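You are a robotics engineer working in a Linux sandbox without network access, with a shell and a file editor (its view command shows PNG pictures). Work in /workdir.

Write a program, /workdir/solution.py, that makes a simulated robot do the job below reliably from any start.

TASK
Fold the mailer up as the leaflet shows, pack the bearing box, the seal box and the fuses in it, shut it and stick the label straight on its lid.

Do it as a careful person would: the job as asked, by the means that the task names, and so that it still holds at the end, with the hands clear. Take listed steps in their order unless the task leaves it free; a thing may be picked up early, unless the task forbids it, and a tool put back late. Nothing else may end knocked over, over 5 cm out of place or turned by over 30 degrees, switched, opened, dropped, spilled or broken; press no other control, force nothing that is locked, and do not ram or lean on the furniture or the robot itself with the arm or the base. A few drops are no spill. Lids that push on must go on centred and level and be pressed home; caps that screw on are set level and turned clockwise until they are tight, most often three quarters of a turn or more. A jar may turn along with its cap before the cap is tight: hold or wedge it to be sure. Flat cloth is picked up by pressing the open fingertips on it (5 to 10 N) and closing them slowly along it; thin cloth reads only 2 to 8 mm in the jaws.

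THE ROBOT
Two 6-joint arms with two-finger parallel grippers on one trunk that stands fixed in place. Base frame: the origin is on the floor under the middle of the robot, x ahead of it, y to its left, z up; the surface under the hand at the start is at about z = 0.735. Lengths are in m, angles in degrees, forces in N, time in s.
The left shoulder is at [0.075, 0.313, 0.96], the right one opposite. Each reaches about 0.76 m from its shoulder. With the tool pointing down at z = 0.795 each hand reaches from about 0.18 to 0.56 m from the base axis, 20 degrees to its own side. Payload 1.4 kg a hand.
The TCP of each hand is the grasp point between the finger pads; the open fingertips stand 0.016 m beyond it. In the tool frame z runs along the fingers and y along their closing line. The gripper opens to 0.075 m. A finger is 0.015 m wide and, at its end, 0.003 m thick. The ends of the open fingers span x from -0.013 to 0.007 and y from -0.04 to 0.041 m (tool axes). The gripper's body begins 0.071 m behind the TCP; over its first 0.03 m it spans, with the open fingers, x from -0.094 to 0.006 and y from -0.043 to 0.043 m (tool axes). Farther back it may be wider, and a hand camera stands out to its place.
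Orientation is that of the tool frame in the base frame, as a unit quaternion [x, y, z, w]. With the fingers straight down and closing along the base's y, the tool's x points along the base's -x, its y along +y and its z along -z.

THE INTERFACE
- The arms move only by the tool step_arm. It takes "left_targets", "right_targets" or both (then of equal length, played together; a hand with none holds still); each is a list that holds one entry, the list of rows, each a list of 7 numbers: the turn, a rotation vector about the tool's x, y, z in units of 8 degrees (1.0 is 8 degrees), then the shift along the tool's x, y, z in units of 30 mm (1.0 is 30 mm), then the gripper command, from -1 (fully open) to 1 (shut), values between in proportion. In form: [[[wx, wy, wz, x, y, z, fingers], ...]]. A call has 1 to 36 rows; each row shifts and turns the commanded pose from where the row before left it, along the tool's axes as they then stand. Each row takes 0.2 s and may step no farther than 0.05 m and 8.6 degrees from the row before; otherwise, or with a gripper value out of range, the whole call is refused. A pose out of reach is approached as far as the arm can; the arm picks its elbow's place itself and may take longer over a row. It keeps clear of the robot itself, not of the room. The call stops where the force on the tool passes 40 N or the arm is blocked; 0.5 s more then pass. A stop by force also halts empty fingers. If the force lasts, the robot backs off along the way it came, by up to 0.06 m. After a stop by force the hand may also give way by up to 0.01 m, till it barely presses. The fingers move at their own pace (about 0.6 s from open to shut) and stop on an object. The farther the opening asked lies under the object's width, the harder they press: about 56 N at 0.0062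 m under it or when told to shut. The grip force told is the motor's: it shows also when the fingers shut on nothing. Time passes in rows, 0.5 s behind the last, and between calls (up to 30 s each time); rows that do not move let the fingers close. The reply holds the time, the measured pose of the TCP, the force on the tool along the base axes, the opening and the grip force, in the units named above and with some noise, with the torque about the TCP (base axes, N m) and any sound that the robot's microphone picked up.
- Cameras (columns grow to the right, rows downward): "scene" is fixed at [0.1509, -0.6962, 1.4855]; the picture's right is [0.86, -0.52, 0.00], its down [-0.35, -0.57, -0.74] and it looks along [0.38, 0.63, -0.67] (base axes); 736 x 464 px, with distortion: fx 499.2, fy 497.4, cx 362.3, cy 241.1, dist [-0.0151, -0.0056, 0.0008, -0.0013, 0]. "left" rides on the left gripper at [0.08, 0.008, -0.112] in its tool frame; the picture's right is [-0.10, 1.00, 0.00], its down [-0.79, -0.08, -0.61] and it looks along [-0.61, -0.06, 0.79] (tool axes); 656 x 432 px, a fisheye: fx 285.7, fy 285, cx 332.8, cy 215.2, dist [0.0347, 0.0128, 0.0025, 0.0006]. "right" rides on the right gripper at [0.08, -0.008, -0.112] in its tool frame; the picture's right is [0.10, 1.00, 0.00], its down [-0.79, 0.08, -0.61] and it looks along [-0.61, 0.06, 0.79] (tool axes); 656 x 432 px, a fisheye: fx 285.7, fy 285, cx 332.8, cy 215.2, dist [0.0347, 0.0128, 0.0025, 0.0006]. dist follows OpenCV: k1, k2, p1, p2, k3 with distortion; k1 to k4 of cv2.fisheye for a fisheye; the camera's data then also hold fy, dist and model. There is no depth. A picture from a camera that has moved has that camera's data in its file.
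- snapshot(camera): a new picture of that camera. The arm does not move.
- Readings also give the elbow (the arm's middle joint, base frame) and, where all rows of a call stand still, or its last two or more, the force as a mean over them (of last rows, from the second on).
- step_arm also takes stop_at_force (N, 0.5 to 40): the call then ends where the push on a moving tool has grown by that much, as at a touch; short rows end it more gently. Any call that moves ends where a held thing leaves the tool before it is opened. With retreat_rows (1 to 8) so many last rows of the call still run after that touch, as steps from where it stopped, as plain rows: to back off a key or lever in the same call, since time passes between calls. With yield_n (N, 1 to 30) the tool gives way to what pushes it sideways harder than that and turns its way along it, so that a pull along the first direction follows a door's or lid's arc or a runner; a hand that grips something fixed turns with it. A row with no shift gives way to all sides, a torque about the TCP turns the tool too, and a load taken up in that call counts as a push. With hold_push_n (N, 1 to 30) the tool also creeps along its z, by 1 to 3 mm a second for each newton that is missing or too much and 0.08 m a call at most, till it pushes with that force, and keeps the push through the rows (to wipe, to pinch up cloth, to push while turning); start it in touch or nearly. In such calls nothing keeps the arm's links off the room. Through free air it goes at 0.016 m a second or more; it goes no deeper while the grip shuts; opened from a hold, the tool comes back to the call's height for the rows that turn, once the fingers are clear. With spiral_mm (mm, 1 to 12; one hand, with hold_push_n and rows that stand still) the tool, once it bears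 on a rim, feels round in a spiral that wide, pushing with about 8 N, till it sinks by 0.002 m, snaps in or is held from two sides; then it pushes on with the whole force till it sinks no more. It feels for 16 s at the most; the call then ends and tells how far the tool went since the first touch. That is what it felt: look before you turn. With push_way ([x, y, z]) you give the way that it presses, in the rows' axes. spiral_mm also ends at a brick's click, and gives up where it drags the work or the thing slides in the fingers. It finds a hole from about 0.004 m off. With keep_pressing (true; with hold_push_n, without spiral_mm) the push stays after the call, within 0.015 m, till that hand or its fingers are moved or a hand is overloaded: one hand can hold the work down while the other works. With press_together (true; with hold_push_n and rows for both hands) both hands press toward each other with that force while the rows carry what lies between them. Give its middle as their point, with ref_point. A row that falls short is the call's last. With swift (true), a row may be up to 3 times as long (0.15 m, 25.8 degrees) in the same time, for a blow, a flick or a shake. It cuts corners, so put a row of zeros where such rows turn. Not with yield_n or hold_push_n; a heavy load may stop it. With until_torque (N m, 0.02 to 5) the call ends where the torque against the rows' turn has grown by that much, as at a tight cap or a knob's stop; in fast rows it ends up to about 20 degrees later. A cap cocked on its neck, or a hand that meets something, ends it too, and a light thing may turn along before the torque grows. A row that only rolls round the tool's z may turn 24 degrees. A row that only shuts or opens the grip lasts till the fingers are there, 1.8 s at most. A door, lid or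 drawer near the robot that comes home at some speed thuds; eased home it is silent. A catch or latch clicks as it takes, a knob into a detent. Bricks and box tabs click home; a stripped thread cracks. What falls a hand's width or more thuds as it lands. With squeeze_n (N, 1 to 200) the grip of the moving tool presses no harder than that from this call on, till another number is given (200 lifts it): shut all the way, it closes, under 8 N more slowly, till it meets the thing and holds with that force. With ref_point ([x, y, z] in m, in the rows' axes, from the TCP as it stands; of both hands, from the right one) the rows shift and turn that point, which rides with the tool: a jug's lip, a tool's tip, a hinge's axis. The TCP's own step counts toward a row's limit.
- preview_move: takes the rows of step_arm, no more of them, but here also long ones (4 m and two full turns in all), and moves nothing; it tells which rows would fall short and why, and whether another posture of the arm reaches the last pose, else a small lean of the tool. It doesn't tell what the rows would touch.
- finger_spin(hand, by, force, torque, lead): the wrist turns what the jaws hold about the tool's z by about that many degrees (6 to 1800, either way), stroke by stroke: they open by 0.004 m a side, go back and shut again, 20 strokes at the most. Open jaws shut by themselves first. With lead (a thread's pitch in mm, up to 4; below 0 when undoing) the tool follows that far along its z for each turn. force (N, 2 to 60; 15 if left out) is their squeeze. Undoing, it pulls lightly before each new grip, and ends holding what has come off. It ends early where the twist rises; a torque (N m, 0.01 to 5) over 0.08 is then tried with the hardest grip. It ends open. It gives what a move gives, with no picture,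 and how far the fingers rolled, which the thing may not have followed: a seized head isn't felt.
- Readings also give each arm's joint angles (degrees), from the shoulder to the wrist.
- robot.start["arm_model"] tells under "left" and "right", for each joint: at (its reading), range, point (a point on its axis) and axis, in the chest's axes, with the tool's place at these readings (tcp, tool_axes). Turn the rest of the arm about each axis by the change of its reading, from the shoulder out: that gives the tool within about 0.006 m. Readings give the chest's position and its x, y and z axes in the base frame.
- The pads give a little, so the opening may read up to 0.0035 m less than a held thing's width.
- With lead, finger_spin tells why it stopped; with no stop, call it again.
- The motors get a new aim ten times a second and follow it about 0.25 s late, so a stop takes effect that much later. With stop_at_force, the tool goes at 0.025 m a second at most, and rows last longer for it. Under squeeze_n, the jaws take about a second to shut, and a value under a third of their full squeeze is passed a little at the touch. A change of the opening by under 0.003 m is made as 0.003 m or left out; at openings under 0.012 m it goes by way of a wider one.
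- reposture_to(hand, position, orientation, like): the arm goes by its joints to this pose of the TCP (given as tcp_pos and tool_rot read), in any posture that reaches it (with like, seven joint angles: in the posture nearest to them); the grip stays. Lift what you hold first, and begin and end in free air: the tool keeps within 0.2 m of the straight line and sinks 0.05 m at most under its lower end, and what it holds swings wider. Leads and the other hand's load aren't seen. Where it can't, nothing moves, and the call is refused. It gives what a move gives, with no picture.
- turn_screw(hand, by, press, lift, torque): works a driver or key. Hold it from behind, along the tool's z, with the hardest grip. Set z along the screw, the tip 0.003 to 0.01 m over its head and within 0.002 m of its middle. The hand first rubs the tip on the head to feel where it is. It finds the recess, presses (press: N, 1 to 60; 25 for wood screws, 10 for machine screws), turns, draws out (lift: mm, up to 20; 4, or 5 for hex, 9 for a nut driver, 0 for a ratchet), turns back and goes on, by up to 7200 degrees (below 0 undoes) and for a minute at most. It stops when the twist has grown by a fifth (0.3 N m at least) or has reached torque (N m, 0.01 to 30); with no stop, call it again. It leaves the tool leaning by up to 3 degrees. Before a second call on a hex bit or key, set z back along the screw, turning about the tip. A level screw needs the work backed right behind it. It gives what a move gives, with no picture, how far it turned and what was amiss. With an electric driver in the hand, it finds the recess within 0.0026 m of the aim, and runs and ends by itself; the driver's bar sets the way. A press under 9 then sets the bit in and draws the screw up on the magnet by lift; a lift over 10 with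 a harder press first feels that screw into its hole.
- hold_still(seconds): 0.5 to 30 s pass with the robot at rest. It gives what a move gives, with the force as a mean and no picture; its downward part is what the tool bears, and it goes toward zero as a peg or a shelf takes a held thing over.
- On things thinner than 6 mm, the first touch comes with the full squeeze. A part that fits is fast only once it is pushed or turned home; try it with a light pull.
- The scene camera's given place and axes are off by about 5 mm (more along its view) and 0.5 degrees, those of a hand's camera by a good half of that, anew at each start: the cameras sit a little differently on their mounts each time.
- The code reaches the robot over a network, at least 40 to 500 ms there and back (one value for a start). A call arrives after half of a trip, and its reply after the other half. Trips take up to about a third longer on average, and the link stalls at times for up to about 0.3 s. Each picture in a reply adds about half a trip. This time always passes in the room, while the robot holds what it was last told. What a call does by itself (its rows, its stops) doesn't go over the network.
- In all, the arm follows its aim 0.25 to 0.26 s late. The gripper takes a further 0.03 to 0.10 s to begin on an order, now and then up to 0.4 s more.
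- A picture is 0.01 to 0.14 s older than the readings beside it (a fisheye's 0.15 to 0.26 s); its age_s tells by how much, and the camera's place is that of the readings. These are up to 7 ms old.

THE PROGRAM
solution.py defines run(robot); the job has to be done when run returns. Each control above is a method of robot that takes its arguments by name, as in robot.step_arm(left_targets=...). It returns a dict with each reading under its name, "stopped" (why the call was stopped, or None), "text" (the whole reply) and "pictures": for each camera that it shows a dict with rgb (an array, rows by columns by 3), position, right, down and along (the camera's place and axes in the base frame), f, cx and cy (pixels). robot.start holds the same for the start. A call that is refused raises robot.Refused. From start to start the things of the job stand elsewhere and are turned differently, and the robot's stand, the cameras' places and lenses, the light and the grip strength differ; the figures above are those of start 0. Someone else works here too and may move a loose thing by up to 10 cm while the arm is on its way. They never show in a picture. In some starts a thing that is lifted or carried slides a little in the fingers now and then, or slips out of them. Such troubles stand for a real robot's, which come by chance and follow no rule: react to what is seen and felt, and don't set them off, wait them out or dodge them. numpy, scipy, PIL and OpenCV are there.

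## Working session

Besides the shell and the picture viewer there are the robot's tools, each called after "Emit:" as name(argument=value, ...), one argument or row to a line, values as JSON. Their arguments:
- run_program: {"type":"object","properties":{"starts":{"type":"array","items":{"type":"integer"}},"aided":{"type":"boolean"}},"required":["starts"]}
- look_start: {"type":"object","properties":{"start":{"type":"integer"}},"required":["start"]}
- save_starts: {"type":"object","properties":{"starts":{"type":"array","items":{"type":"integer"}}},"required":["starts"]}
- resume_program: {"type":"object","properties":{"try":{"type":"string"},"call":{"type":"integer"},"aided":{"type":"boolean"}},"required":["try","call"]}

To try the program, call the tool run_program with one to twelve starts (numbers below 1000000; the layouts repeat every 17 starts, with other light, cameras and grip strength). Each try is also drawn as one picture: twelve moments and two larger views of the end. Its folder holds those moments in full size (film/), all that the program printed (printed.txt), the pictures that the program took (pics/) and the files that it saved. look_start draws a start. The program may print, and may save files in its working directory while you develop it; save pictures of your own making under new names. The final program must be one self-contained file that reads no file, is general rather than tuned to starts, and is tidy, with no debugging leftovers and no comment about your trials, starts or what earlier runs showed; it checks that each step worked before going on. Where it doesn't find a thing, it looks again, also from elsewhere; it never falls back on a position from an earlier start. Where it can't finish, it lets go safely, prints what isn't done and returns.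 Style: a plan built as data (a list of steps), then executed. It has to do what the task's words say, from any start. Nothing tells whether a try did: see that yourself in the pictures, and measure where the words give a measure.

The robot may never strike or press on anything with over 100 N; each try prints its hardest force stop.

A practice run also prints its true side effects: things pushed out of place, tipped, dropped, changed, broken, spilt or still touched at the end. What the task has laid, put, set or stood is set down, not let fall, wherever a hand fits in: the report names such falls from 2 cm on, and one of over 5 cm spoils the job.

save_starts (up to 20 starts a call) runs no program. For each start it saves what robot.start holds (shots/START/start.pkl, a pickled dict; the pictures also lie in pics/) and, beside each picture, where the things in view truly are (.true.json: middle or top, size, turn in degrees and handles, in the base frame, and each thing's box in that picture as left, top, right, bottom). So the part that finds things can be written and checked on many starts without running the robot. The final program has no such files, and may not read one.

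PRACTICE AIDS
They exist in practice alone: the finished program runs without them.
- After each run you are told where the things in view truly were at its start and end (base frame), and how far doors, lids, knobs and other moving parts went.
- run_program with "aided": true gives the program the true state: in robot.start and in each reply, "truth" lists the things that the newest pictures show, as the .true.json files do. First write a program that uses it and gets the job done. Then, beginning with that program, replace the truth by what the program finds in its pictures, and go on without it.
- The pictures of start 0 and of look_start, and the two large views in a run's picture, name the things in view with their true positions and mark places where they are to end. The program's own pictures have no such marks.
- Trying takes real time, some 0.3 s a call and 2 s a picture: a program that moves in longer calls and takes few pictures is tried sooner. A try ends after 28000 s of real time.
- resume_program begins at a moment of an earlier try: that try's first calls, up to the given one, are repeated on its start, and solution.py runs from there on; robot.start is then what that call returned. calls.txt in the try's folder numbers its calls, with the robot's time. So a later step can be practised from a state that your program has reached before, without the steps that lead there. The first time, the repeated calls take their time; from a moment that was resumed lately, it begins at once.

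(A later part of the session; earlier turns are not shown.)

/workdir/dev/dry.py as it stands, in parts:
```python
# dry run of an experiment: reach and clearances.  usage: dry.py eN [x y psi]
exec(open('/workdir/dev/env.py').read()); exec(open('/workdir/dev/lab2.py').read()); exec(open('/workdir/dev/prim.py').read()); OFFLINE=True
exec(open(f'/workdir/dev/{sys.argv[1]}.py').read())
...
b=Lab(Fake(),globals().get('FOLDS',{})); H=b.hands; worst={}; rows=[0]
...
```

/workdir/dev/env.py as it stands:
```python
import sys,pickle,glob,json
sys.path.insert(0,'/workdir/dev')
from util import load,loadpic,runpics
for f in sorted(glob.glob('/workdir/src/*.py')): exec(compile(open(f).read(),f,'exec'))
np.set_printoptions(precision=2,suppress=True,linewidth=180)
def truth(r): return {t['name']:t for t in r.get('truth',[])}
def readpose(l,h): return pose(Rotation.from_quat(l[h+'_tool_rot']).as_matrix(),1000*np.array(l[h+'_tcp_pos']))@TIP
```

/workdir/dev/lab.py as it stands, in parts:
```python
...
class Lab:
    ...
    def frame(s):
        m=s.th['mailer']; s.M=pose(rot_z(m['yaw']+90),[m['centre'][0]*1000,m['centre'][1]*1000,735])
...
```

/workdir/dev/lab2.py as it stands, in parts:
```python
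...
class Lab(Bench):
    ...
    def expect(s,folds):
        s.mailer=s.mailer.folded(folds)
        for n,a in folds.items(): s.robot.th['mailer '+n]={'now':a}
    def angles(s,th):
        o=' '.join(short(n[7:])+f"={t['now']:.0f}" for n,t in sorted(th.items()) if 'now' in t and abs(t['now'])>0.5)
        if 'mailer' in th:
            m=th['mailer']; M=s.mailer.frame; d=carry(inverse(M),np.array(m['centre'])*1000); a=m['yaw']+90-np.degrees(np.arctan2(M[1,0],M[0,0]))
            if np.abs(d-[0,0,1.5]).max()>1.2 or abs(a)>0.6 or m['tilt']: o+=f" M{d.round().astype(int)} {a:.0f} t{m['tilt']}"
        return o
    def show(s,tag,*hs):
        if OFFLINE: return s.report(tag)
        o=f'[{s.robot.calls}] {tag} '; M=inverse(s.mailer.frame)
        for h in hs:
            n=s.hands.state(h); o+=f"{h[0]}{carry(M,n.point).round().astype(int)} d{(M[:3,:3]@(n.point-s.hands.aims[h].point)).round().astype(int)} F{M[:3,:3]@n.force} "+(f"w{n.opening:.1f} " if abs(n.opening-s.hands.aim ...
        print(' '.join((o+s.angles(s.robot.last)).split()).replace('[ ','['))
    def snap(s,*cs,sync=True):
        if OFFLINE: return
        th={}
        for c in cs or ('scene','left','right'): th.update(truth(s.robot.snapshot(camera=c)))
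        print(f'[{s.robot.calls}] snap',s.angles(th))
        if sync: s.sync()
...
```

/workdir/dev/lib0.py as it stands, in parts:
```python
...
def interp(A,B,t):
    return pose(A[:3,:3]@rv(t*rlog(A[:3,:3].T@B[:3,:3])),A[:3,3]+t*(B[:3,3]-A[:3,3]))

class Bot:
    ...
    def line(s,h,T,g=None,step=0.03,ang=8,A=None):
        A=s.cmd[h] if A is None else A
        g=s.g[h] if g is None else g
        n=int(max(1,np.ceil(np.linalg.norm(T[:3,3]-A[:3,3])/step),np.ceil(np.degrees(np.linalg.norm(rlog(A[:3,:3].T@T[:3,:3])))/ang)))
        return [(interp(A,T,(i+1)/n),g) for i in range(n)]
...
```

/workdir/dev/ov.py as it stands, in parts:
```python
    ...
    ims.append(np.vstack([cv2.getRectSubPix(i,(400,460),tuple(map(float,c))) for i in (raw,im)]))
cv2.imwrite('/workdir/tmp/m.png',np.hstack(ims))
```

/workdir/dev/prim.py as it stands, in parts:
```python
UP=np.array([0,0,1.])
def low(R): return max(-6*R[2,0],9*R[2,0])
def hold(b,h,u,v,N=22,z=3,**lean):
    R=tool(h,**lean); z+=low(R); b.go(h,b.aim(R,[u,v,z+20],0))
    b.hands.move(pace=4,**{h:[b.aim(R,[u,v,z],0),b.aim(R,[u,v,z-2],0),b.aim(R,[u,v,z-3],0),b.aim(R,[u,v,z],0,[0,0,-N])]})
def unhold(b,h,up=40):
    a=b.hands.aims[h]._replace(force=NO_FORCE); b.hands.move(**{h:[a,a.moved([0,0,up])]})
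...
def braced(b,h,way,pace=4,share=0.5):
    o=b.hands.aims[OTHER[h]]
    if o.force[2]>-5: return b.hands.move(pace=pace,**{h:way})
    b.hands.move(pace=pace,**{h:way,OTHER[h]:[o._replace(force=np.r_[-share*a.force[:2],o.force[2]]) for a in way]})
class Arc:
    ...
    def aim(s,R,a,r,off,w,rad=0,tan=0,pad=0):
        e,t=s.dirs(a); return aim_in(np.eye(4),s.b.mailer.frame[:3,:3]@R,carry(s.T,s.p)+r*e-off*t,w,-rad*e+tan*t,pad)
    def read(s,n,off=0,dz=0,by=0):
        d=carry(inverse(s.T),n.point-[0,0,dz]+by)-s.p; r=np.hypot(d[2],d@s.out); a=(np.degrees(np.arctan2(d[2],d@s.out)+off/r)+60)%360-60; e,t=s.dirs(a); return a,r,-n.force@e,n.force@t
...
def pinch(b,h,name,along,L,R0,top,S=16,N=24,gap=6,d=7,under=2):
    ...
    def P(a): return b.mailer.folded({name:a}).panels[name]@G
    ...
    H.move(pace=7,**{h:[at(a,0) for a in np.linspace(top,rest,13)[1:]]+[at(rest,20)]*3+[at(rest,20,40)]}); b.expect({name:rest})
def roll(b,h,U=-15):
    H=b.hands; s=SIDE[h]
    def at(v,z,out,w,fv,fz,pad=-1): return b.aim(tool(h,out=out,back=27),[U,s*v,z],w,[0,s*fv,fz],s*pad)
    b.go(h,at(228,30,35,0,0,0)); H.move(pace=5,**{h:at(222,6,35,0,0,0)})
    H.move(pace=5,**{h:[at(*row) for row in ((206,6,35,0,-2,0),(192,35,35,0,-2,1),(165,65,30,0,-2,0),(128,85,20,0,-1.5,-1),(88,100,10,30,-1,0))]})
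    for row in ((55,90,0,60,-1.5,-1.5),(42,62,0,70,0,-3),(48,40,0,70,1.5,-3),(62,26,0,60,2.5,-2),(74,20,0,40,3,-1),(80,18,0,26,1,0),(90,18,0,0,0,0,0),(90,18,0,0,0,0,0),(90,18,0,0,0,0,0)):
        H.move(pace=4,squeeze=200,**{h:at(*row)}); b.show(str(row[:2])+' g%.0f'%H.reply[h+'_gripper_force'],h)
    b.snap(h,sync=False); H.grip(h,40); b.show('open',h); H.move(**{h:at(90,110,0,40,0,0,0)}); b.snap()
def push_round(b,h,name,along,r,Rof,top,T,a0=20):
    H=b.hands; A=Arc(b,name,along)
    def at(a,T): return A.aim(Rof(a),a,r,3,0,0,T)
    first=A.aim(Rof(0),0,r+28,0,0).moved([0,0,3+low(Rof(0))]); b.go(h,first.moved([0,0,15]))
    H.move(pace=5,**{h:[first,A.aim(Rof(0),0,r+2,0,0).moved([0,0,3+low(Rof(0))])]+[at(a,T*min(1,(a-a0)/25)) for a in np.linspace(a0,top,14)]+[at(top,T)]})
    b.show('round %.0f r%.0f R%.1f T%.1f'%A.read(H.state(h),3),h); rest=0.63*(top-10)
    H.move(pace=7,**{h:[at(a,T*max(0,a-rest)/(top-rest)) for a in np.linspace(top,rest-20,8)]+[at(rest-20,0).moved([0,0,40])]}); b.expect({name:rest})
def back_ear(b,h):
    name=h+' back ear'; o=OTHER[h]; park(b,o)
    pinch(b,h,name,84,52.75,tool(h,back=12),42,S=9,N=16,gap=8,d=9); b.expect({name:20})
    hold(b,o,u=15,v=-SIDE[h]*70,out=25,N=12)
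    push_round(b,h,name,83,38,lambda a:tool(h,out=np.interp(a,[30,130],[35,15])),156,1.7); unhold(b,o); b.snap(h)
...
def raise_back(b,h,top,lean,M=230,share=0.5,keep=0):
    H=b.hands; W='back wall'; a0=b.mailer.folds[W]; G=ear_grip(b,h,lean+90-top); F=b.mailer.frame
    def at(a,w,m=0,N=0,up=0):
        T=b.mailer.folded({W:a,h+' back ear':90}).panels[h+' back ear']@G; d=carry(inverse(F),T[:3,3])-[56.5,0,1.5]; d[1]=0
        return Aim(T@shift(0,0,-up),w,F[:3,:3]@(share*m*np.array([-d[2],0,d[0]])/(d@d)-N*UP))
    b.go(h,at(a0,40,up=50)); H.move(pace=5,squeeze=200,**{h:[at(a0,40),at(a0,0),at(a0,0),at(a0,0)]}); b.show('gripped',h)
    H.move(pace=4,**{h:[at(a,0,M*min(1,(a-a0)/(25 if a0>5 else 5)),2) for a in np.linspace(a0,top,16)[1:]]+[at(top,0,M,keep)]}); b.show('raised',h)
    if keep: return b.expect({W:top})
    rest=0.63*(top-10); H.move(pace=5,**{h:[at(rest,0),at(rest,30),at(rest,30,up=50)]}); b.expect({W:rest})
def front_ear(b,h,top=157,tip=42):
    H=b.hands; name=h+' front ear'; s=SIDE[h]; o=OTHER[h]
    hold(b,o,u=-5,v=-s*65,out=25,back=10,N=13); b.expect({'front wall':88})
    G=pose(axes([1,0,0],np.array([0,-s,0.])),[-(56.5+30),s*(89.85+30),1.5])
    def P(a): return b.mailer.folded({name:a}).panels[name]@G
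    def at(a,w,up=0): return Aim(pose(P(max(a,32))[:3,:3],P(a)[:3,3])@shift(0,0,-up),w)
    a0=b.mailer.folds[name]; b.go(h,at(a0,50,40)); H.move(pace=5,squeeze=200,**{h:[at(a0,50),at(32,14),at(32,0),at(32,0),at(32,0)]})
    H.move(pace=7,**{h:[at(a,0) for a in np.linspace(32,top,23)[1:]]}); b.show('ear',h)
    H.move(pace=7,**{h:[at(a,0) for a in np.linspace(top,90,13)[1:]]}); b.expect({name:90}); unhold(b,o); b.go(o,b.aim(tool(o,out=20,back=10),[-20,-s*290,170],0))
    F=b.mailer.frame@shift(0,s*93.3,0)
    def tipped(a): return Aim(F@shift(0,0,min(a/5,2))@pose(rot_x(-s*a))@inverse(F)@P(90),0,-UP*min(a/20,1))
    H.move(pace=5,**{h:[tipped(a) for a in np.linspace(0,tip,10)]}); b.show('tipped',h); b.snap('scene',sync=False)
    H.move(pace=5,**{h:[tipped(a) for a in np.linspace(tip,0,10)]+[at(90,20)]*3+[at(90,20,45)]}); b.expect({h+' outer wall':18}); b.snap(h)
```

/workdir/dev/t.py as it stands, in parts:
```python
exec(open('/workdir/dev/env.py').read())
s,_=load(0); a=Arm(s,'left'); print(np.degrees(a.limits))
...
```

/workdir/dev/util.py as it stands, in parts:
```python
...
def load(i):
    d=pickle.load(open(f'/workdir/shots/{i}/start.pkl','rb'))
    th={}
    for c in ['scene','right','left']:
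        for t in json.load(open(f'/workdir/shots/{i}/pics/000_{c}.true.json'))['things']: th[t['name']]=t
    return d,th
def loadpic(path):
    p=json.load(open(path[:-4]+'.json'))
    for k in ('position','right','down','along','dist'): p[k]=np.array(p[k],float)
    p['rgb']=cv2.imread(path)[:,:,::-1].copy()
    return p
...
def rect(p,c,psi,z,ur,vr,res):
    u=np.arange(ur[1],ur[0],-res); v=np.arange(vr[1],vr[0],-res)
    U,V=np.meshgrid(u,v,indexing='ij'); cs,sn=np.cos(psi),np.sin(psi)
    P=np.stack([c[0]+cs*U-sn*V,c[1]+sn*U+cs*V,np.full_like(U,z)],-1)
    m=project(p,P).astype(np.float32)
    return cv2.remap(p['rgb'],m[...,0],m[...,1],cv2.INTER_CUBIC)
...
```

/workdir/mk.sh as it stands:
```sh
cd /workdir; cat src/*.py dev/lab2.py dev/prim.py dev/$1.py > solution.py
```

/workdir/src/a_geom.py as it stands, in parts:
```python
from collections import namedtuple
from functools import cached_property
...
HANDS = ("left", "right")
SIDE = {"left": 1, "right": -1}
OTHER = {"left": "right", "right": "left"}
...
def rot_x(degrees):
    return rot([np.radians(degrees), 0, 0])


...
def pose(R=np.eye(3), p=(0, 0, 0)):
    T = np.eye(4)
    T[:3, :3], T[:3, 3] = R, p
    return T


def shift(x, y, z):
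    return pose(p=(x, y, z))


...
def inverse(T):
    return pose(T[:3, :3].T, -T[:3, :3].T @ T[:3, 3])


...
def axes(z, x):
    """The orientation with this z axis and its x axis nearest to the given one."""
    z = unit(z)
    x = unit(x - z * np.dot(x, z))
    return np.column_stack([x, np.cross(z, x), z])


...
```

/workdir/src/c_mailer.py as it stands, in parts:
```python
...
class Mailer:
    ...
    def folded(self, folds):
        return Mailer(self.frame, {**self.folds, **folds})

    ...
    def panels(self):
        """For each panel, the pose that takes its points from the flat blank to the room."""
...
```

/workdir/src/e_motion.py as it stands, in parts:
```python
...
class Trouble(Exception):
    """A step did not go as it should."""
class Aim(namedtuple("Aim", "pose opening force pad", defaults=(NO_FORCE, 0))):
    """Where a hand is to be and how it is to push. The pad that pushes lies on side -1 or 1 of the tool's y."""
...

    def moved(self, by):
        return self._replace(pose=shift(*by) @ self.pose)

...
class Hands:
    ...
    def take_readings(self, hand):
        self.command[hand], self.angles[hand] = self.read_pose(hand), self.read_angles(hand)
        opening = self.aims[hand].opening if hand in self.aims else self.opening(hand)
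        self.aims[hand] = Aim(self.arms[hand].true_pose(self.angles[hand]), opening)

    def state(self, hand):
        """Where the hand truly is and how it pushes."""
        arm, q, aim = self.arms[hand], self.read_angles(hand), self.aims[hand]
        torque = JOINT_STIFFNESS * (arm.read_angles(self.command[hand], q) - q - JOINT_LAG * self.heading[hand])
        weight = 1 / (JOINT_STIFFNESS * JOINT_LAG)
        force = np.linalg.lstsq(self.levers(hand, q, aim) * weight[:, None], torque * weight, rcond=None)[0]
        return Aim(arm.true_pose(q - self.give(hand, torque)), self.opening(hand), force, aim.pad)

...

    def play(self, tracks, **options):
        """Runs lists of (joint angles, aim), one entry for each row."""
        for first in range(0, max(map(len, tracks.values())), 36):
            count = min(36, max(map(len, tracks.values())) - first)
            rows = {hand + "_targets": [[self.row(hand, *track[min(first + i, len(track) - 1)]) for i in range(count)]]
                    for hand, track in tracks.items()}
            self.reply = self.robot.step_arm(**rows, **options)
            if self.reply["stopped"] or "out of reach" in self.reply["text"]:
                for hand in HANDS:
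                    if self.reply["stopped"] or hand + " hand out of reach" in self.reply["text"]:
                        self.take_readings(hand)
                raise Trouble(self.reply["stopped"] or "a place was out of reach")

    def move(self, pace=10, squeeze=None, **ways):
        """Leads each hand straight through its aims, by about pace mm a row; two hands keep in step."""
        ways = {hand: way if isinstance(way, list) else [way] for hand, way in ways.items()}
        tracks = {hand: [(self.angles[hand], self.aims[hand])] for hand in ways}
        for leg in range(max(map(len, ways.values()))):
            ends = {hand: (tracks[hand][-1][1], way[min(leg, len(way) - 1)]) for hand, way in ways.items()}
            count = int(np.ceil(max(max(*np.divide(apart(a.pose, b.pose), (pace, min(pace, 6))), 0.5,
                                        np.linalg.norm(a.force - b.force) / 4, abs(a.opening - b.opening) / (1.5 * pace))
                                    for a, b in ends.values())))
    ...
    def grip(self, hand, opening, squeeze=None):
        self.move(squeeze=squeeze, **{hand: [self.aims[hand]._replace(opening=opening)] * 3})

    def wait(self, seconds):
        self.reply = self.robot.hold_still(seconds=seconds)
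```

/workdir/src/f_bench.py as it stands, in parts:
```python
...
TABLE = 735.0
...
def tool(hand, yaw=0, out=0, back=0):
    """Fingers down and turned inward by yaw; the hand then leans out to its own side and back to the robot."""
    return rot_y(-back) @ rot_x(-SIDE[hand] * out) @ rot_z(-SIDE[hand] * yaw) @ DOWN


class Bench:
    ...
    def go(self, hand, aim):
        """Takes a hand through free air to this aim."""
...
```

```bash
cd /workdir && cat dev/top.py; cat > dev/top2.py <<'E'
exec(open('/workdir/dev/env.py').read())
from util import rect,project
ims=[]
for i in range(17):
    s,th=load(i); res=0.004
    out=None
    for c in ('scene','right','left'):
        p=loadpic(f'/workdir/shots/{i}/pics/000_{c}.png')
        im=rect(p,(0,0),0,.735,(0.05,0.85),(-0.65,0.6),res)
        if out is None: out=im
        else:
            bad=(out.max(2)<70)|(out.min(2)>170); out[bad]=im[bad]
    out=out.copy()
    def px(x,y): return int((0.6-y)/res),int((0.85-x)/res)
    for x in (0.2,0.3,0.4,0.5,.6,.7): cv2.line(out,px(x,0.02),px(x,-0.02),(255,255,0),1)
    for n in ('bearing box','seal box','fuses','label','mailer'):
        if n in th: cv2.circle(out,px(*th[n]['centre'][:2]),3,(255,0,255),-1)
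    cv2.putText(out,str(i),(3,14),0,0.5,(255,255,0),1); ims.append(out)
ims+= [ims[0]*0]*3
cv2.imwrite('/workdir/tmp/m.png',np.vstack([np.hstack(ims[k:k+4]) for k in range(0,20,4)])[:,:,::-1])
E
python3 dev/top2.py
```

```text
import sys; sys.path.insert(0,'dev')
from util import *
ims=[]
for i in range(17):
    p=loadpic(f'shots/{i}/pics/000_scene.png')
    im=rect(p,(0,0),0,0.735,(0.0,1.0),(-0.7,0.6),0.003)[:,:,::-1].copy()
    f=lambda x,y:(int((0.6-y)/0.003),int((1-x)/0.003))
    for x in np.arange(0.1,1,0.1): cv2.line(im,f(x,0.6),f(x,-0.7),(255,255,255) if abs(x-.5)<.01 else (120,120,120),1)
    cv2.line(im,f(0,0),f(1,0),(255,255,255),1)
    cv2.putText(im,str(i),(5,20),0,0.7,(0,255,255),2)
    ims.append(im)
while len(ims)%4: ims.append(ims[0]*0)
cv2.imwrite('tmp/m.png',np.vstack([np.hstack(ims[i:i+4]) for i in range(0,len(ims),4)]))
```

View /workdir/tmp/m.png

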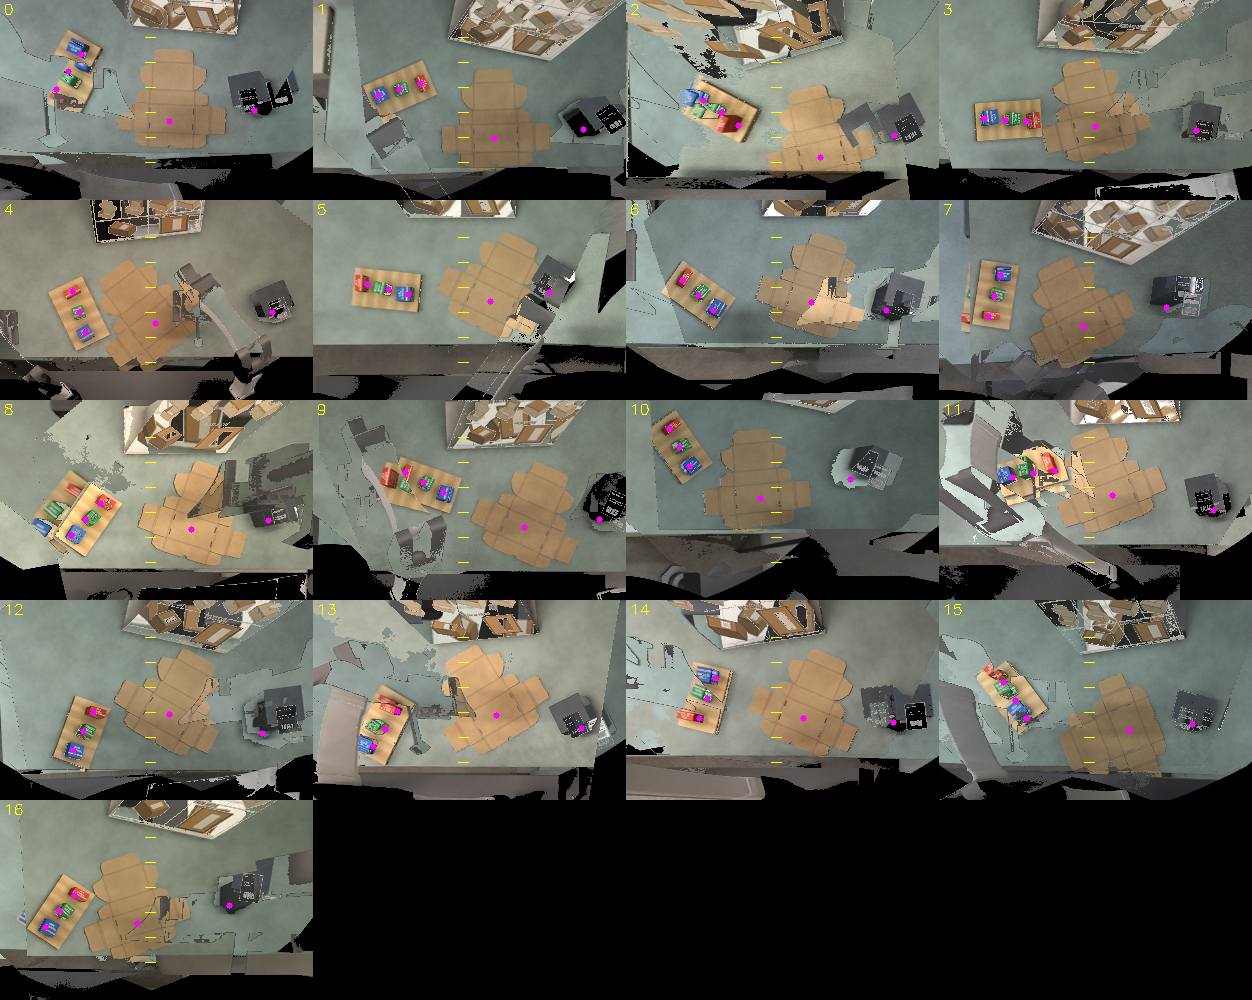

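```bash
cd /workdir && python3 - <<'E'
s=open('dev/prim.py').read()
a=s.index('def push_round'); c=s.index('def back_ear')
s=s[:a]+'''def push_round(b,h,name,along,r,Rof,top,T):
    H=b.hands; A=Arc(b,name,along); a0=b.mailer.folds[name]
    def at(a,T,r=r):
        x=A.aim(Rof(a),a,r,3,0,0,T); return x.moved([0,0,max(0,TABLE+3+low(Rof(a))-x.pose[2,3])])
    first=at(a0-15,0,r+26); b.go(h,first.moved(-20*first.pose[:3,2]))
    H.move(pace=5,**{h:[first,at(a0-15,0)]+[at(a,T*min(1,(a-a0)/25)) for a in np.linspace(a0,top,14)]+[at(top,T)]})
    b.show('round %.0f r%.0f R%.1f T%.1f'%A.read(H.state(h),3),h); rest=0.63*(top-10); end=at(rest-20,0)
    H.move(pace=7,**{h:[at(a,T*max(0,a-rest)/(top-rest)) for a in np.linspace(top,rest-20,8)]+[end.moved(-40*end.pose[:3,2])]}); b.expect({name:rest})
'''+s[c:]
s=s.replace("""    if keep: return b.expect({W:top})
    rest=0.63*(top-10); H.move(pace=5,**{h:[at(rest,0),at(rest,30),at(rest,30,up=50)]}); b.expect({W:rest})
""","""    b.expect({W:top})
    def release(): rest=0.63*(top-10); H.move(pace=5,**{h:[at(top,0,M),at((top+rest)/2,0,M/2),at(rest,0),at(rest,30),at(rest,30,up=50)]}); b.expect({W:rest})
    return release
""").replace("pinch(b,h,name,84,52.75,tool(h,back=12),42","pinch(b,h,name,82,52.75,tool(h,back=8),42")
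open('dev/prim.py','w').write(s)
E
cat > dev/e12.py <<'E'
FOLDS={'front wall':75,'left front ear':-12,'right front ear':-12}
def exp(b):
    back_ear(b,'right')
    hold(b,'left',u=5,v=65,out=25,back=10,N=16); release=raise_back(b,'right',58,58,keep=4); unhold(b,'left')
    push_round(b,'left','left back ear',83,38,lambda a:tool('left',out=np.interp(a,[30,130],[35,15]),back=30),156,1.7); release(); b.snap('left','scene')
    front_ear(b,'left'); front_ear(b,'right')
E
sh mk.sh e12; python3 dev/dry.py e12
```

```text
pinch right back ear |-4 d2.0 z0.4 w47.8 N10 g0 |-4 d-4.5 z0.4 w41.8 N16 g0 |38 d-3.1 z4.7 w41.8 N13 g0 |38 d-3.1 z4.7 w41.8 N13 g0 
round 156 r38 R0.0 T1.7 r:feeder=-2 r:rbe=1
gripped r:rbe=-3
raised r:fw=1 r:rfe=2 r:rbe=-3
round 156 r38 R0.0 T1.7 l:l=8 l:lbe=-1 l:llw=1 r:fw=5 r:rfe=5 r:rbe=-2
ear arms=6 cmd=4 l:fw=4 l:lfe=5 r:fw=1 r:l=10 r:rfe=2 r:rbe=-5 r:rlw=10
tipped l:fw=6 l:lfe=3 r:rbe=-4
ear arms=-7 cmd=-7 l:lfe=-6 l:lbe=-5 r:fw=3 r:rfe=5
tipped arms=-6 cmd=-6 l:lfe=-6 l:lbe=-4 r:fw=5 r:rfe=3
time 157.0
```

```bash
cd /workdir && python3 - <<'E'
s=open('dev/prim.py').read()
a=s.index('def front_ear')
s=s[:a]+'''def ear_pose(b,h,a):
    s=SIDE[h]; name=h+' front ear'; G=pose(axes([1,0,0],np.array([0,-s,0.])),[-(56.5+30),s*(89.85+30),1.5])
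    return b.mailer.folded({name:a,'front wall':89}).panels[name]@G
def front_ear(b,h,top=157):
    H=b.hands; name=h+' front ear'; s=SIDE[h]; o=OTHER[h]
    hold(b,o,u=0,v=-s*120,out=25,back=10,N=13); b.expect({'front wall':88})
    def at(a,w,up=0): return Aim(pose(ear_pose(b,h,max(a,32))[:3,:3],ear_pose(b,h,a)[:3,3])@shift(0,0,-up),w)
    a0=b.mailer.folds[name]; b.go(h,at(a0,50,40)); H.move(pace=5,squeeze=200,**{h:[at(a0,50),at(32,14),at(32,0),at(32,0),at(32,0)]})
    H.move(pace=7,**{h:[at(a,0) for a in np.linspace(32,top,23)[1:]]}); b.show('ear',h)
    H.move(pace=7,**{h:[at(a,0) for a in np.linspace(top,90,13)[1:]]+[at(90,20)]*3+[at(90,20,45)]}); b.expect({name:90}); unhold(b,o)
def tip_side(b,h,tip=42):
    H=b.hands; s=SIDE[h]; o=OTHER[h]; b.go(o,b.aim(tool(o,out=20,back=10),[-20,-s*290,170],0)); P=ear_pose(b,h,90)
    def at(w,up=0): return Aim(P@shift(0,0,-up),w)
    b.go(h,at(40,40)); H.move(pace=5,squeeze=200,**{h:[at(40),at(0),at(0),at(0)]})
    F=b.mailer.frame@shift(0,s*93.3,0)
    def tipped(a): return Aim(F@shift(0,0,min(a/5,2))@pose(rot_x(-s*a))@inverse(F)@P,0,-UP*min(a/20,1))
    H.move(pace=5,**{h:[tipped(a) for a in np.linspace(0,tip,10)]}); b.show('tipped',h); b.snap('scene',sync=False)
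    H.move(pace=5,**{h:[tipped(a) for a in np.linspace(tip,0,10)]+[at(20)]*3+[at(20,45)]}); b.expect({h+' outer wall':18}); b.snap(h)
'''
open('dev/prim.py','w').write(s)
E
sed -i "s/front_ear(b,'left'); front_ear(b,'right')/front_ear(b,'left'); b.snap('left'); front_ear(b,'right'); b.snap('right'); tip_side(b,'right'); tip_side(b,'left')/; s/58,58,keep/58,52,keep/" dev/e12.py
sh mk.sh e12; python3 dev/dry.py e12
```

```text
pinch right back ear |-4 d2.0 z0.4 w47.8 N10 g0 |-4 d-4.5 z0.4 w41.8 N16 g0 |38 d-3.1 z4.7 w41.8 N13 g0 |38 d-3.1 z4.7 w41.8 N13 g0 
round 156 r38 R0.0 T1.7 r:feeder=-2 r:rbe=1
gripped r:rbe=-3
raised r:fw=5 r:rfe=6 r:rbe=-3
round 156 r38 R0.0 T1.7 l:l=8 l:lbe=-1 l:llw=1 r:fw=8 r:rfe=8 r:rbe=-2
ear l:fw=5 l:lfe=5 r:fw=5 r:l=-2 r:tf=6 r:rfe=5 r:rbe=-2 r:rlw=-2
ear l:fw=7 r:fw=4 r:rfe=5
tipped r:fw=6 r:rfe=2
tipped l:lfe=3 r:rfe=2
time 172.0
```

Emit:
resume_program(
  try="026_start0",
  call=23,
  aided=true,
)

```text
start 0: the program ran to its end; ended at 191 s after 45 calls; force stops 0; side effects: pk mailer right front ear is still touched; picture: runs/034_start0/film.png
truly, at the start (base frame, m): mailer middle [0.364, -0.08, 0.736], turned -92.0 degrees; bearing box middle [0.63, 0.273, 0.753], turned 65.0 degrees; mailer inside top [0.368, -0.08, 0.738], turned -92.0 degrees; seal box middle [0.562, 0.324, 0.758], turned 54.0 degrees; fuses middle [0.493, 0.375, 0.755], turned 64.0 degrees; label middle [0.409, -0.417, 0.81], turned -79.0 degrees; mailer front wall middle [0.279, -0.077, 0.736], turned to 0.0 degrees (shut 90.0, open 0.0); mailer right front ear middle [0.276, -0.192, 0.736], turned to -0.0 degrees (shut 90.0, open 0.0); mailer right outer wall middle [0.36, -0.202, 0.736], turned to -0.0 degrees (shut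 90.0, open 0.0); mailer right wall top middle [0.358, -0.235, 0.736], turned to 0.0 degrees (shut 90.0, open 0.0); mailer back wall middle [0.449, -0.083, 0.736], turned to -0.0 degrees (shut 90.0, open 0.0); mailer right inner wall middle [0.357, -0.267, 0.736], turned to 0.0 degrees (shut 90.0, open 0.0); mailer right back ear middle [0.444, -0.198, 0.736], turned to 0.0 degrees (shut 90.0, open 0.0); mailer left front ear middle [0.283, 0.038, 0.736], turned to -0.0 degrees (shut 90.0, open 0.0); mailer left outer wall middle [0.368, 0.042, 0.736], turned to -0.0 degrees (shut 90.0, open 0.0); mailer left wall top middle [0.369, 0.075, 0.736], turned to 0.0 degrees (shut 90.0, open 0.0)
truly, at the end (base frame, m): mailer middle [0.352, -0.081, 0.737], turned -88.0 degrees; bearing box middle [0.63, 0.273, 0.753], turned 65.0 degrees; mailer inside top [0.356, -0.08, 0.738], turned -88.0 degrees; seal box middle [0.562, 0.324, 0.758], turned 54.0 degrees; label middle [0.409, -0.417, 0.81], turned -79.0 degrees; mailer right front ear middle [0.307, -0.196, 0.765], turned to 18.9 degrees (shut 90.0, open 0.0); mailer left outer wall middle [0.348, 0.042, 0.737], turned to -0.0 degrees (shut 90.0, open 0.0); mailer left wall top middle [0.346, 0.074, 0.737], turned to 0.2 degrees (shut 90.0, open 0.0); mailer left front ear middle [0.316, 0.012, 0.765], turned to 80.9 degrees (shut 90.0, open 0.0); mailer left back ear middle [0.419, 0.013, 0.771], turned to 86.8 degrees (shut 90.0, open 0.0); mailer right outer wall middle [0.356, -0.203, 0.737], turned to 0.0 degrees (shut 90.0, open 0.0); mailer left inner wall middle [0.345, 0.106, 0.737], turned to 0.0 degrees (shut 90.0, open 0.0); mailer right wall top middle [0.357, -0.235, 0.737], turned to 0.1 degrees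 (shut 90.0, open 0.0); mailer right inner wall middle [0.358, -0.267, 0.737], turned to -0.0 degrees (shut 90.0, open 0.0); mailer front wall middle [0.295, -0.083, 0.766], turned to 89.3 degrees (shut 90.0, open 0.0); mailer right back ear middle [0.426, -0.171, 0.771], turned to 83.4 degrees (shut 90.0, open 0.0)
truly, parts that move: mailer front wall turns from 90 (shut) to 0 (open) degrees: 0 at the start, 0 to 89.3 on the way, 89.3 at the end; mailer right front ear turns from 90 (shut) to 0 (open) degrees: -0 at the start, -12.5 to 28.6 on the way, 18.9 at the end; mailer right outer wall turns from 90 (shut) to 0 (open) degrees: -0 at the start, -0 to 0.2 on the way, 0 at the end; mailer right wall top turns from 90 (shut) to 0 (open) degrees: 0 at the start, 0 to 0.2 on the way, 0.1 at the end; mailer back wall turns from 90 (shut) to 0 (open) degrees: -0 at the start, -0 to 56.8 on the way, 27.8 at the end; mailer right inner wall turns from 90 (shut) to 0 (open) degrees: 0 at the start, 0 to 0 on the way, -0 at the end; mailer right back ear turns from 90 (shut) to 0 (open) degrees: 0 at the start, 0 to 157.1 on the way, 83.4 at the end; mailer left front ear turns from 90 (shut) to 0 (open) degrees: -0 at the start, -12.5 to 157 on the way, 80.9 at the end
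[8] pinch right back ear |-3 d2.5 z1.4 w57.2 N11 g3 |-3 d-3.2 z1.8 w51.5 N15 g9 |38 d-3.5 z2.7 w48.2 N11 g8 |38 d-3.0 z3.0 w47.9 N11 g8 fw=75 rbe=41 rfe=-12
[14] round 158 r41 R0.4 T1.8 r[85 -53 20] d[2 4 0] F[-0.1 0.3 -1.9] fw=75 lfe=-12 rbe=157
[17] snap fw=75 lfe=-12 rbe=84
[21] gripped r[85 -90 22] d[0 0 -2] F[0.1 -0. 1.3] w2.2 fw=75 lfe=-12 rbe=90
[22] raised r[49 -90 36] d[-4 -1 -1] F[-1.8 -0.1 -2.9] w2.2 bw=57 fw=75 lfe=-12 rbe=89 M[-4 1 1] -2 t0
[26] round 156 r38 R-0.4 T3.9 l[59 57 39] d[4 0 6] F[2. -2. -3.2] bw=57 lbe=165 rbe=91 M[-7 -3 1] 0 t0
[30] snap bw=28 lbe=87 lfe=-12 rbe=84 M[-6  0  1] 0 t0
[35] ear l[-44 54 36] d[1 -9 4] F[0.1 0.6 -2.6] w2.2 fw=88 lbe=87 lfe=157 rbe=84 rfe=-12
[38] snap fw=86 lbe=87 lfe=81 rbe=84 rfe=-12
   >> stopped in row 14 (right hand): the held thing left the tool; the commanded pose is now the measured one
TROUBLE stopped in row 14 (right hand): the held thing left the tool; the commanded pose is now the measured one
[42] stop l[3 112 8] d[0 0 0] F[0.1 -0. 0.3] r[-48 -116 32] d[0 0 0] F[-0. 0.5 -0.8] w7.6 fw=89 lbe=87 lfe=81 rfe=20
[45] snap fw=89 lbe=87 lfe=81 rbe=83 rfe=29 M[-9  0  2] 3 t0
```

```bash
cd /workdir && python3 - <<'E'
s=open('src/e_motion.py').read()
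a=s.index('    def play'); c=s.index('    def move')
s=s[:a]+'''    def play(self, tracks, **options):
        """Runs lists of (joint angles, aim), one entry for each row. It goes on where card slips off the pads."""
        total, done = max(map(len, tracks.values())), 0
        while done < total:
            count = min(36, total - done)
            rows = {hand + "_targets": [[self.row(hand, *track[min(done + i, len(track) - 1)]) for i in range(count)]]
                    for hand, track in tracks.items()}
            self.reply = self.robot.step_arm(**rows, **options)
            stopped, kept = self.reply["stopped"], {hand: [(self.angles[hand], self.aims[hand])] for hand in HANDS}
            for hand in HANDS:
                if stopped or hand + " hand out of reach" in self.reply["text"]:
                    self.take_readings(hand)
            if stopped and "left the tool" in stopped:
                row = re.search(r"row (\\d+)", stopped)
                count = int(row[1]) if row else count
                total, tracks = max(total, done + count + 3), {**kept, **tracks}
            elif stopped or "out of reach" in self.reply["text"]:
                raise Trouble(stopped or "a place was out of reach")
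            done += count

'''+s[c:]
open('src/e_motion.py','w').write(s)
s=open('src/a_geom.py').read()
s=s.replace("from collections","import re\nfrom collections",1); open('src/a_geom.py','w').write(s)
s=open('dev/prim.py').read()
s=s.replace("[at(a0,50),at(32,14),at(32,0),at(32,0),at(32,0)]})\n    H.move(pace=7,**{h:[at(a,0) for a in np.linspace(32","[at(a0,50),at(32,30),at(32,0),at(32,0),at(32,0)]})\n    H.move(pace=7,**{h:[at(a,0) for a in np.linspace(32").replace("hold(b,o,u=0,v=-s*120,out=25,back=10,N=13)","hold(b,o,u=-8,v=-s*120,out=25,back=15,N=13)")
open('dev/prim.py','w').write(s)
E
cat > dev/e13.py <<'E'
FOLDS={'front wall':86,'left front ear':81,'right front ear':20,'back wall':28,'left back ear':87,'right back ear':84}
def exp(b):
    unhold(b,'right',60); b.snap(); front_ear(b,'right'); b.snap('right'); tip_side(b,'right'); tip_side(b,'left'); b.hands.wait(0.5)
E
sh mk.sh e13; tail -8 runs/034_start0/calls.txt | cut -c1-150
```

```text
61 175.5 s snapshot
62 179.0 s step_arm
63 181.9 s step_arm
64 185.9 s step_arm
65 190.4 s step_arm
66 190.6 s snapshot
67 190.9 s snapshot
68 191.2 s snapshot
```

Emit:
resume_program(
  try="034_start0",
  call=65,
  aided=true,
)

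```text
start 0: the program ran to its end; ended at 259 s after 27 calls; force stops 0; side effects: none; picture: runs/035_start0/film.png
truly, at the start (base frame, m): mailer middle [0.364, -0.08, 0.736], turned -92.0 degrees; bearing box middle [0.63, 0.273, 0.753], turned 65.0 degrees; mailer inside top [0.368, -0.08, 0.738], turned -92.0 degrees; seal box middle [0.562, 0.324, 0.758], turned 54.0 degrees; fuses middle [0.493, 0.375, 0.755], turned 64.0 degrees; label middle [0.409, -0.417, 0.81], turned -79.0 degrees; mailer front wall middle [0.279, -0.077, 0.736], turned to 0.0 degrees (shut 90.0, open 0.0); mailer right front ear middle [0.276, -0.192, 0.736], turned to -0.0 degrees (shut 90.0, open 0.0); mailer right outer wall middle [0.36, -0.202, 0.736], turned to -0.0 degrees (shut 90.0, open 0.0); mailer right wall top middle [0.358, -0.235, 0.736], turned to 0.0 degrees (shut 90.0, open 0.0); mailer back wall middle [0.449, -0.083, 0.736], turned to -0.0 degrees (shut 90.0, open 0.0); mailer right inner wall middle [0.357, -0.267, 0.736], turned to 0.0 degrees (shut 90.0, open 0.0); mailer right back ear middle [0.444, -0.198, 0.736], turned to 0.0 degrees (shut 90.0, open 0.0); mailer left front ear middle [0.283, 0.038, 0.736], turned to -0.0 degrees (shut 90.0, open 0.0); mailer left outer wall middle [0.368, 0.042, 0.736], turned to -0.0 degrees (shut 90.0, open 0.0); mailer left wall top middle [0.369, 0.075, 0.736], turned to 0.0 degrees (shut 90.0, open 0.0)
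truly, at the end (base frame, m): mailer middle [0.351, -0.082, 0.759], turned -90.0 degrees; bearing box middle [0.63, 0.273, 0.753], turned 65.0 degrees; mailer inside top [0.355, -0.082, 0.759], turned -90.0 degrees; seal box middle [0.562, 0.324, 0.758], turned 54.0 degrees; fuses middle [0.493, 0.375, 0.755], turned 64.0 degrees; label middle [0.409, -0.417, 0.81], turned -79.0 degrees; mailer left front ear middle [0.329, 0.011, 0.802], turned to 81.0 degrees (shut 90.0, open 0.0); mailer left outer wall middle [0.353, 0.039, 0.766], turned to 14.6 degrees (shut 90.0, open 0.0); mailer left wall top middle [0.356, 0.071, 0.774], turned to 1.1 degrees (shut 90.0, open 0.0); mailer front wall middle [0.307, -0.083, 0.81], turned to 81.9 degrees (shut 90.0, open 0.0); mailer left inner wall middle [0.359, 0.101, 0.782], turned to 0.5 degrees (shut 90.0, open 0.0); mailer left back ear middle [0.429, 0.01, 0.762], turned to 86.4 degrees (shut 90.0, open 0.0); mailer back wall middle [0.431, -0.082, 0.737], turned to 24.2 degrees (shut 90.0, open 0.0); mailer right inner wall middle [0.362, -0.265, 0.783], turned to 0.8 degrees (shut 90.0, open 0.0); label feeder middle [0.451, -0.409, 0.772], turned -79.0 degrees; mailer right front ear middle [0.33, -0.177, 0.802], turned to 80.0 degrees (shut 90.0, open 0.0)
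truly, parts that move: mailer front wall turns from 90 (shut) to 0 (open) degrees: 0 at the start, 0 to 89.7 on the way, 81.9 at the end; mailer right front ear turns from 90 (shut) to 0 (open) degrees: -0 at the start, -12.5 to 154.4 on the way, 80 at the end; mailer right outer wall turns from 90 (shut) to 0 (open) degrees: -0 at the start, -0 to 38.6 on the way, 15.8 at the end; mailer right wall top turns from 90 (shut) to 0 (open) degrees: 0 at the start, 0 to 1.8 on the way, 1.3 at the end; mailer back wall turns from 90 (shut) to 0 (open) degrees: -0 at the start, -0 to 56.8 on the way, 24.2 at the end; mailer right inner wall turns from 90 (shut) to 0 (open) degrees: 0 at the start, 0 to 0.8 on the way, 0.8 at the end; mailer right back ear turns from 90 (shut) to 0 (open) degrees: 0 at the start, 0 to 157.1 on the way, 83 at the end; mailer left front ear turns from 90 (shut) to 0 (open) degrees: -0 at the start, -12.5 to 157 on the way, 81 at the end
[4] snap bw=25 fw=82 lbe=87 lfe=81 lwt=1 rfe=12 M[5 0 2] 5 t0
[9] ear r[-43 -65 31] d[2 -2 0] F[0. 0.2 -0.6] w2.2 fw=89 lbe=87 lfe=81 low=1 lwt=1 rbe=83 rfe=154 M[-1 -2 3] -0 t1
[12] snap fw=86 lbe=87 lfe=81 lwt=1 rbe=83 rfe=80 M[-1 -3  2] -0 t0
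[16] tipped r[-28 -113 26] d[-1 -1 -2] F[0.3 -0.3 0.2] w2.2 bw=25 fw=85 lfe=81 rbe=83 rfe=88 riw=1 row=39 rwt=2 M[-4 -24 64] 2 t41
[17] snap bw=25 fw=85 lfe=81 rbe=83 rfe=88 riw=1 row=39 rwt=2 M[ -4 -24  64] 2 t41
[19] snap bw=25 fw=85 lfe=81 rbe=83 rfe=80 riw=1 row=16 rwt=1 M[-2  2  2] 1 t0
[23] tipped l[-33 121 21] d[-6 9 -7] F[0.6 -1.3 0.9] w2.2 bw=24 fw=82 lbe=86 lfe=85 low=37 lwt=2 rfe=80 M[-10 30 61] -6 t39
[24] snap bw=24 fw=82 lbe=86 lfe=84 low=37 lwt=2 rfe=80 M[-10  30  61] -6 t39
[26] snap bw=24 fw=82 lbe=86 lfe=81 low=15 lwt=1 rfe=80 riw=1 M[-8  3 24] -4 t24
```

View /workdir/runs/035_start0/film.png

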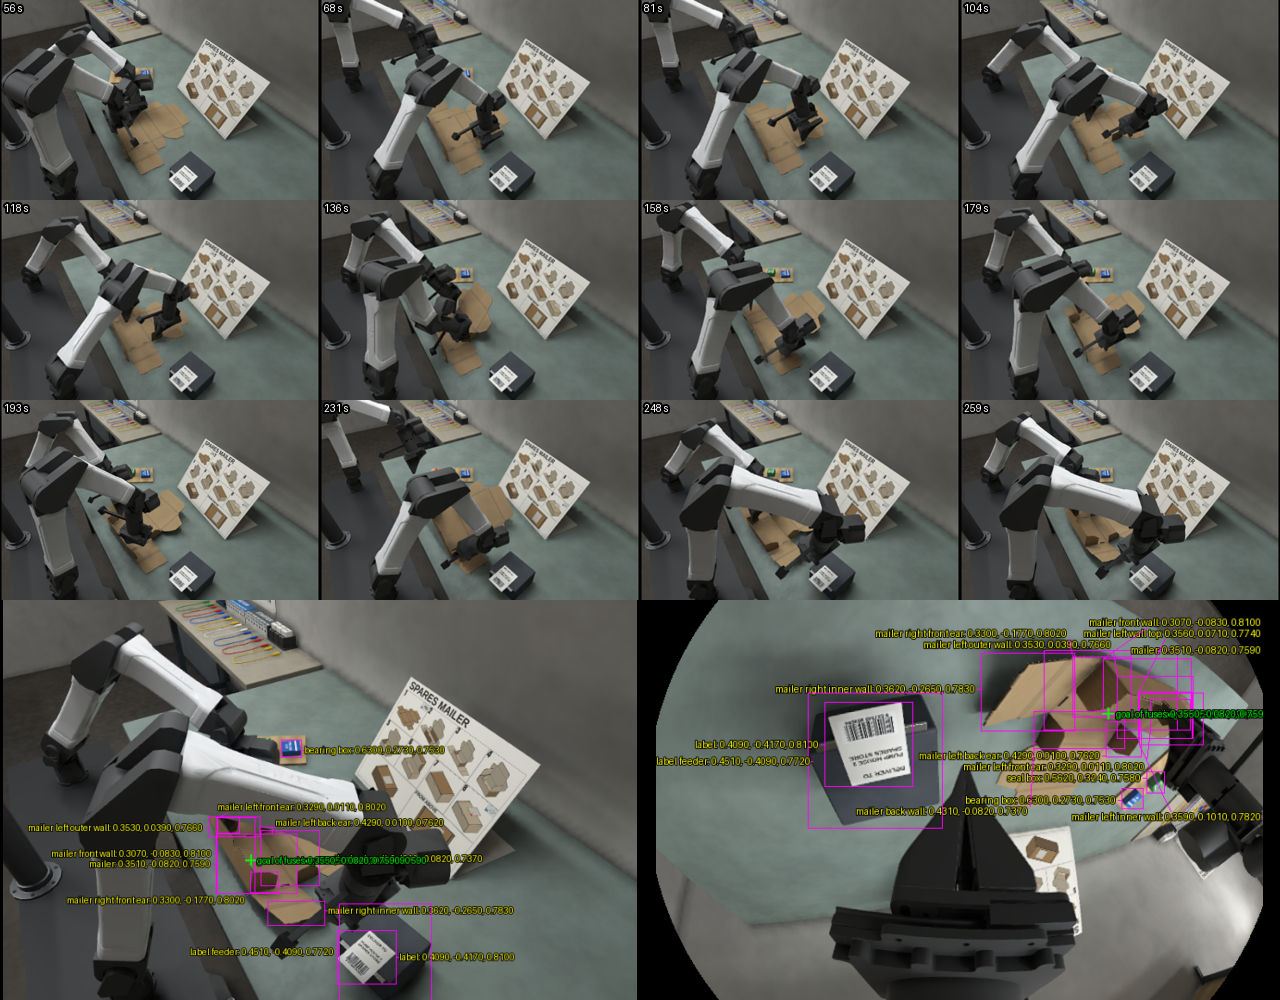

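```bash
cd /workdir
python3 - <<'E'
s=open('dev/prim.py').read()
a=s.index('def roll'); c=s.index('def push_round')
s=s[:a]+'''def roll(b,h,U=-15):
    H=b.hands; s=SIDE[h]
    def at(v,z,out,w,fv,fz,pad=-1): return b.aim(tool(h,out=out,back=27),[U,s*v,z],w,[0,s*fv,fz],s*pad)
    b.go(h,at(228,30,35,0,0,0)); H.move(pace=5,**{h:at(222,10,35,0,0,0)})
    braced(b,h,[at(*row) for row in ((204,10,35,0,0,0),(192,45,35,0,-0.5,1),(165,80,30,0,-1,1),(128,102,20,0,-1.5,0.5))],6); b.show('up',h)
    for row in ((90,108,10,20,-3,-1),(70,104,5,40,-3,-2),(52,88,0,60,-1.5,-2.5),(42,62,0,70,0,-4),(48,40,0,70,1.5,-3),(62,26,0,60,2.5,-2),(74,20,0,40,3,-1),(80,18,0,26,1,0),(90,18,0,0,0,0,0),(90,18,0,0,0,0,0)):
        braced(b,h,[at(*row)]); b.show(str(row[:2])+' g%.0f'%H.reply[h+'_gripper_force'],h)
    b.snap(h,sync=False); H.grip(h,40); b.show('open',h); H.move(**{h:at(90,110,0,40,0,0,0).moved([-40,0,0])}); b.snap()
'''+s[c:]
open('dev/prim.py','w').write(s)
E
cat > dev/e14.py <<'E'
FOLDS={'front wall':82,'left front ear':81,'right front ear':80,'back wall':24,'left back ear':87,'right back ear':84,'left outer wall':15,'right outer wall':15}
AT=[351,-82,0]
def exp(b):
    b.snap(); hold(b,'left',u=-5,v=40,out=15,back=10,N=12); b.snap()
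    release=raise_back(b,'right',91,52,keep=12); unhold(b,'left',80); b.snap()
    roll(b,'left'); release(); b.snap(); b.hands.wait(0.5)
E
sh mk.sh e14; python3 dev/dry.py e14;  tail -2 runs/035_start0/calls.txt
```

```text
TROUBLE the right hand finds no way to its aim [29, 5, 102, 41]
end arms=9 cmd=9
time 8.2
91 257.6 s snapshot
92 258.8 s hold_still
```

```bash
cd /workdir && sed -i "s/    release=raise_back(b,'right',91,52,keep=12); unhold(b,'left',80); b.snap()/    raise_back(b,'right',72,52,keep=3)(); unhold(b,'left',80); park(b,'left'); b.snap(); release=raise_back(b,'right',91,50,keep=12,share=0); b.snap()/; s/u=-5,v=40,out=15,back=10/u=10,v=68,out=22,back=10/" dev/e14.py; sh mk.sh e14; python3 dev/dry.py e14
```

```text
gripped l:lfe=8 l:lbe=-8 r:rbe=-3
raised l:lfe=8 l:lbe=-8 r:rbe=-4
gripped l:bw=-1 l:l=-6 l:tf=5 l:lfe=8 l:lbe=-8 l:llw=-9 r:bw=5 r:l=-12 r:tf=-12 r:rfe=10 r:rbe=-6 r:rlw=-12
raised r:l=9 r:rfe=9 r:rbe=-4 r:rlw=9
up l:liw=-1 r:l=-2 r:rfe=9 r:rbe=-3 r:rlw=-2
(90, 108) g0 l:tf=9 r:l=-2 r:rfe=9 r:rbe=-3 r:rlw=-2
(70, 104) g0 l:tf=2 r:l=-2 r:rfe=9 r:rbe=-3 r:rlw=-2
(52, 88) g0 cmd=4 l:tf=2 r:l=-2 r:rfe=9 r:rbe=-3 r:rlw=-2
(42, 62) g0 arms=-6 cmd=-10 l:l=2 l:tf=2 l:llw=9 r:l=-2 r:rfe=9 r:rbe=-3 r:rlw=-2
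(48, 40) g0 arms=-6 cmd=-7 l:l=2 l:tf=4 l:llw=3 r:l=-2 r:rfe=9 r:rbe=-3 r:rlw=-2
(62, 26) g0 arms=-3 cmd=6 l:l=3 l:llw=3 r:l=-2 r:rfe=9 r:rbe=-3 r:rlw=-2
(74, 20) g0 arms=5 l:l=3 l:llw=3 r:l=-2 r:rfe=9 r:rbe=-3 r:rlw=-2
(80, 18) g0 arms=6 cmd=9 l:l=3 l:lfe=5 l:llw=3 r:l=-2 r:rfe=9 r:rbe=-3 r:rlw=-2
(90, 18) g0 arms=2 cmd=1 l:l=3 l:lfe=-6 l:lbe=7 l:llw=3 r:l=-2 r:rfe=9 r:rbe=-3 r:rlw=-2
(90, 18) g0 arms=2 cmd=1 l:l=3 l:lfe=-6 l:lbe=7 l:llw=3 r:l=-2 r:rfe=9 r:rbe=-3 r:rlw=-2
open arms=2 cmd=1 l:l=3 l:lfe=-4 l:lbe=8 l:llw=3 r:l=-2 r:rfe=9 r:rbe=-3 r:rlw=-2
time 81.2
```

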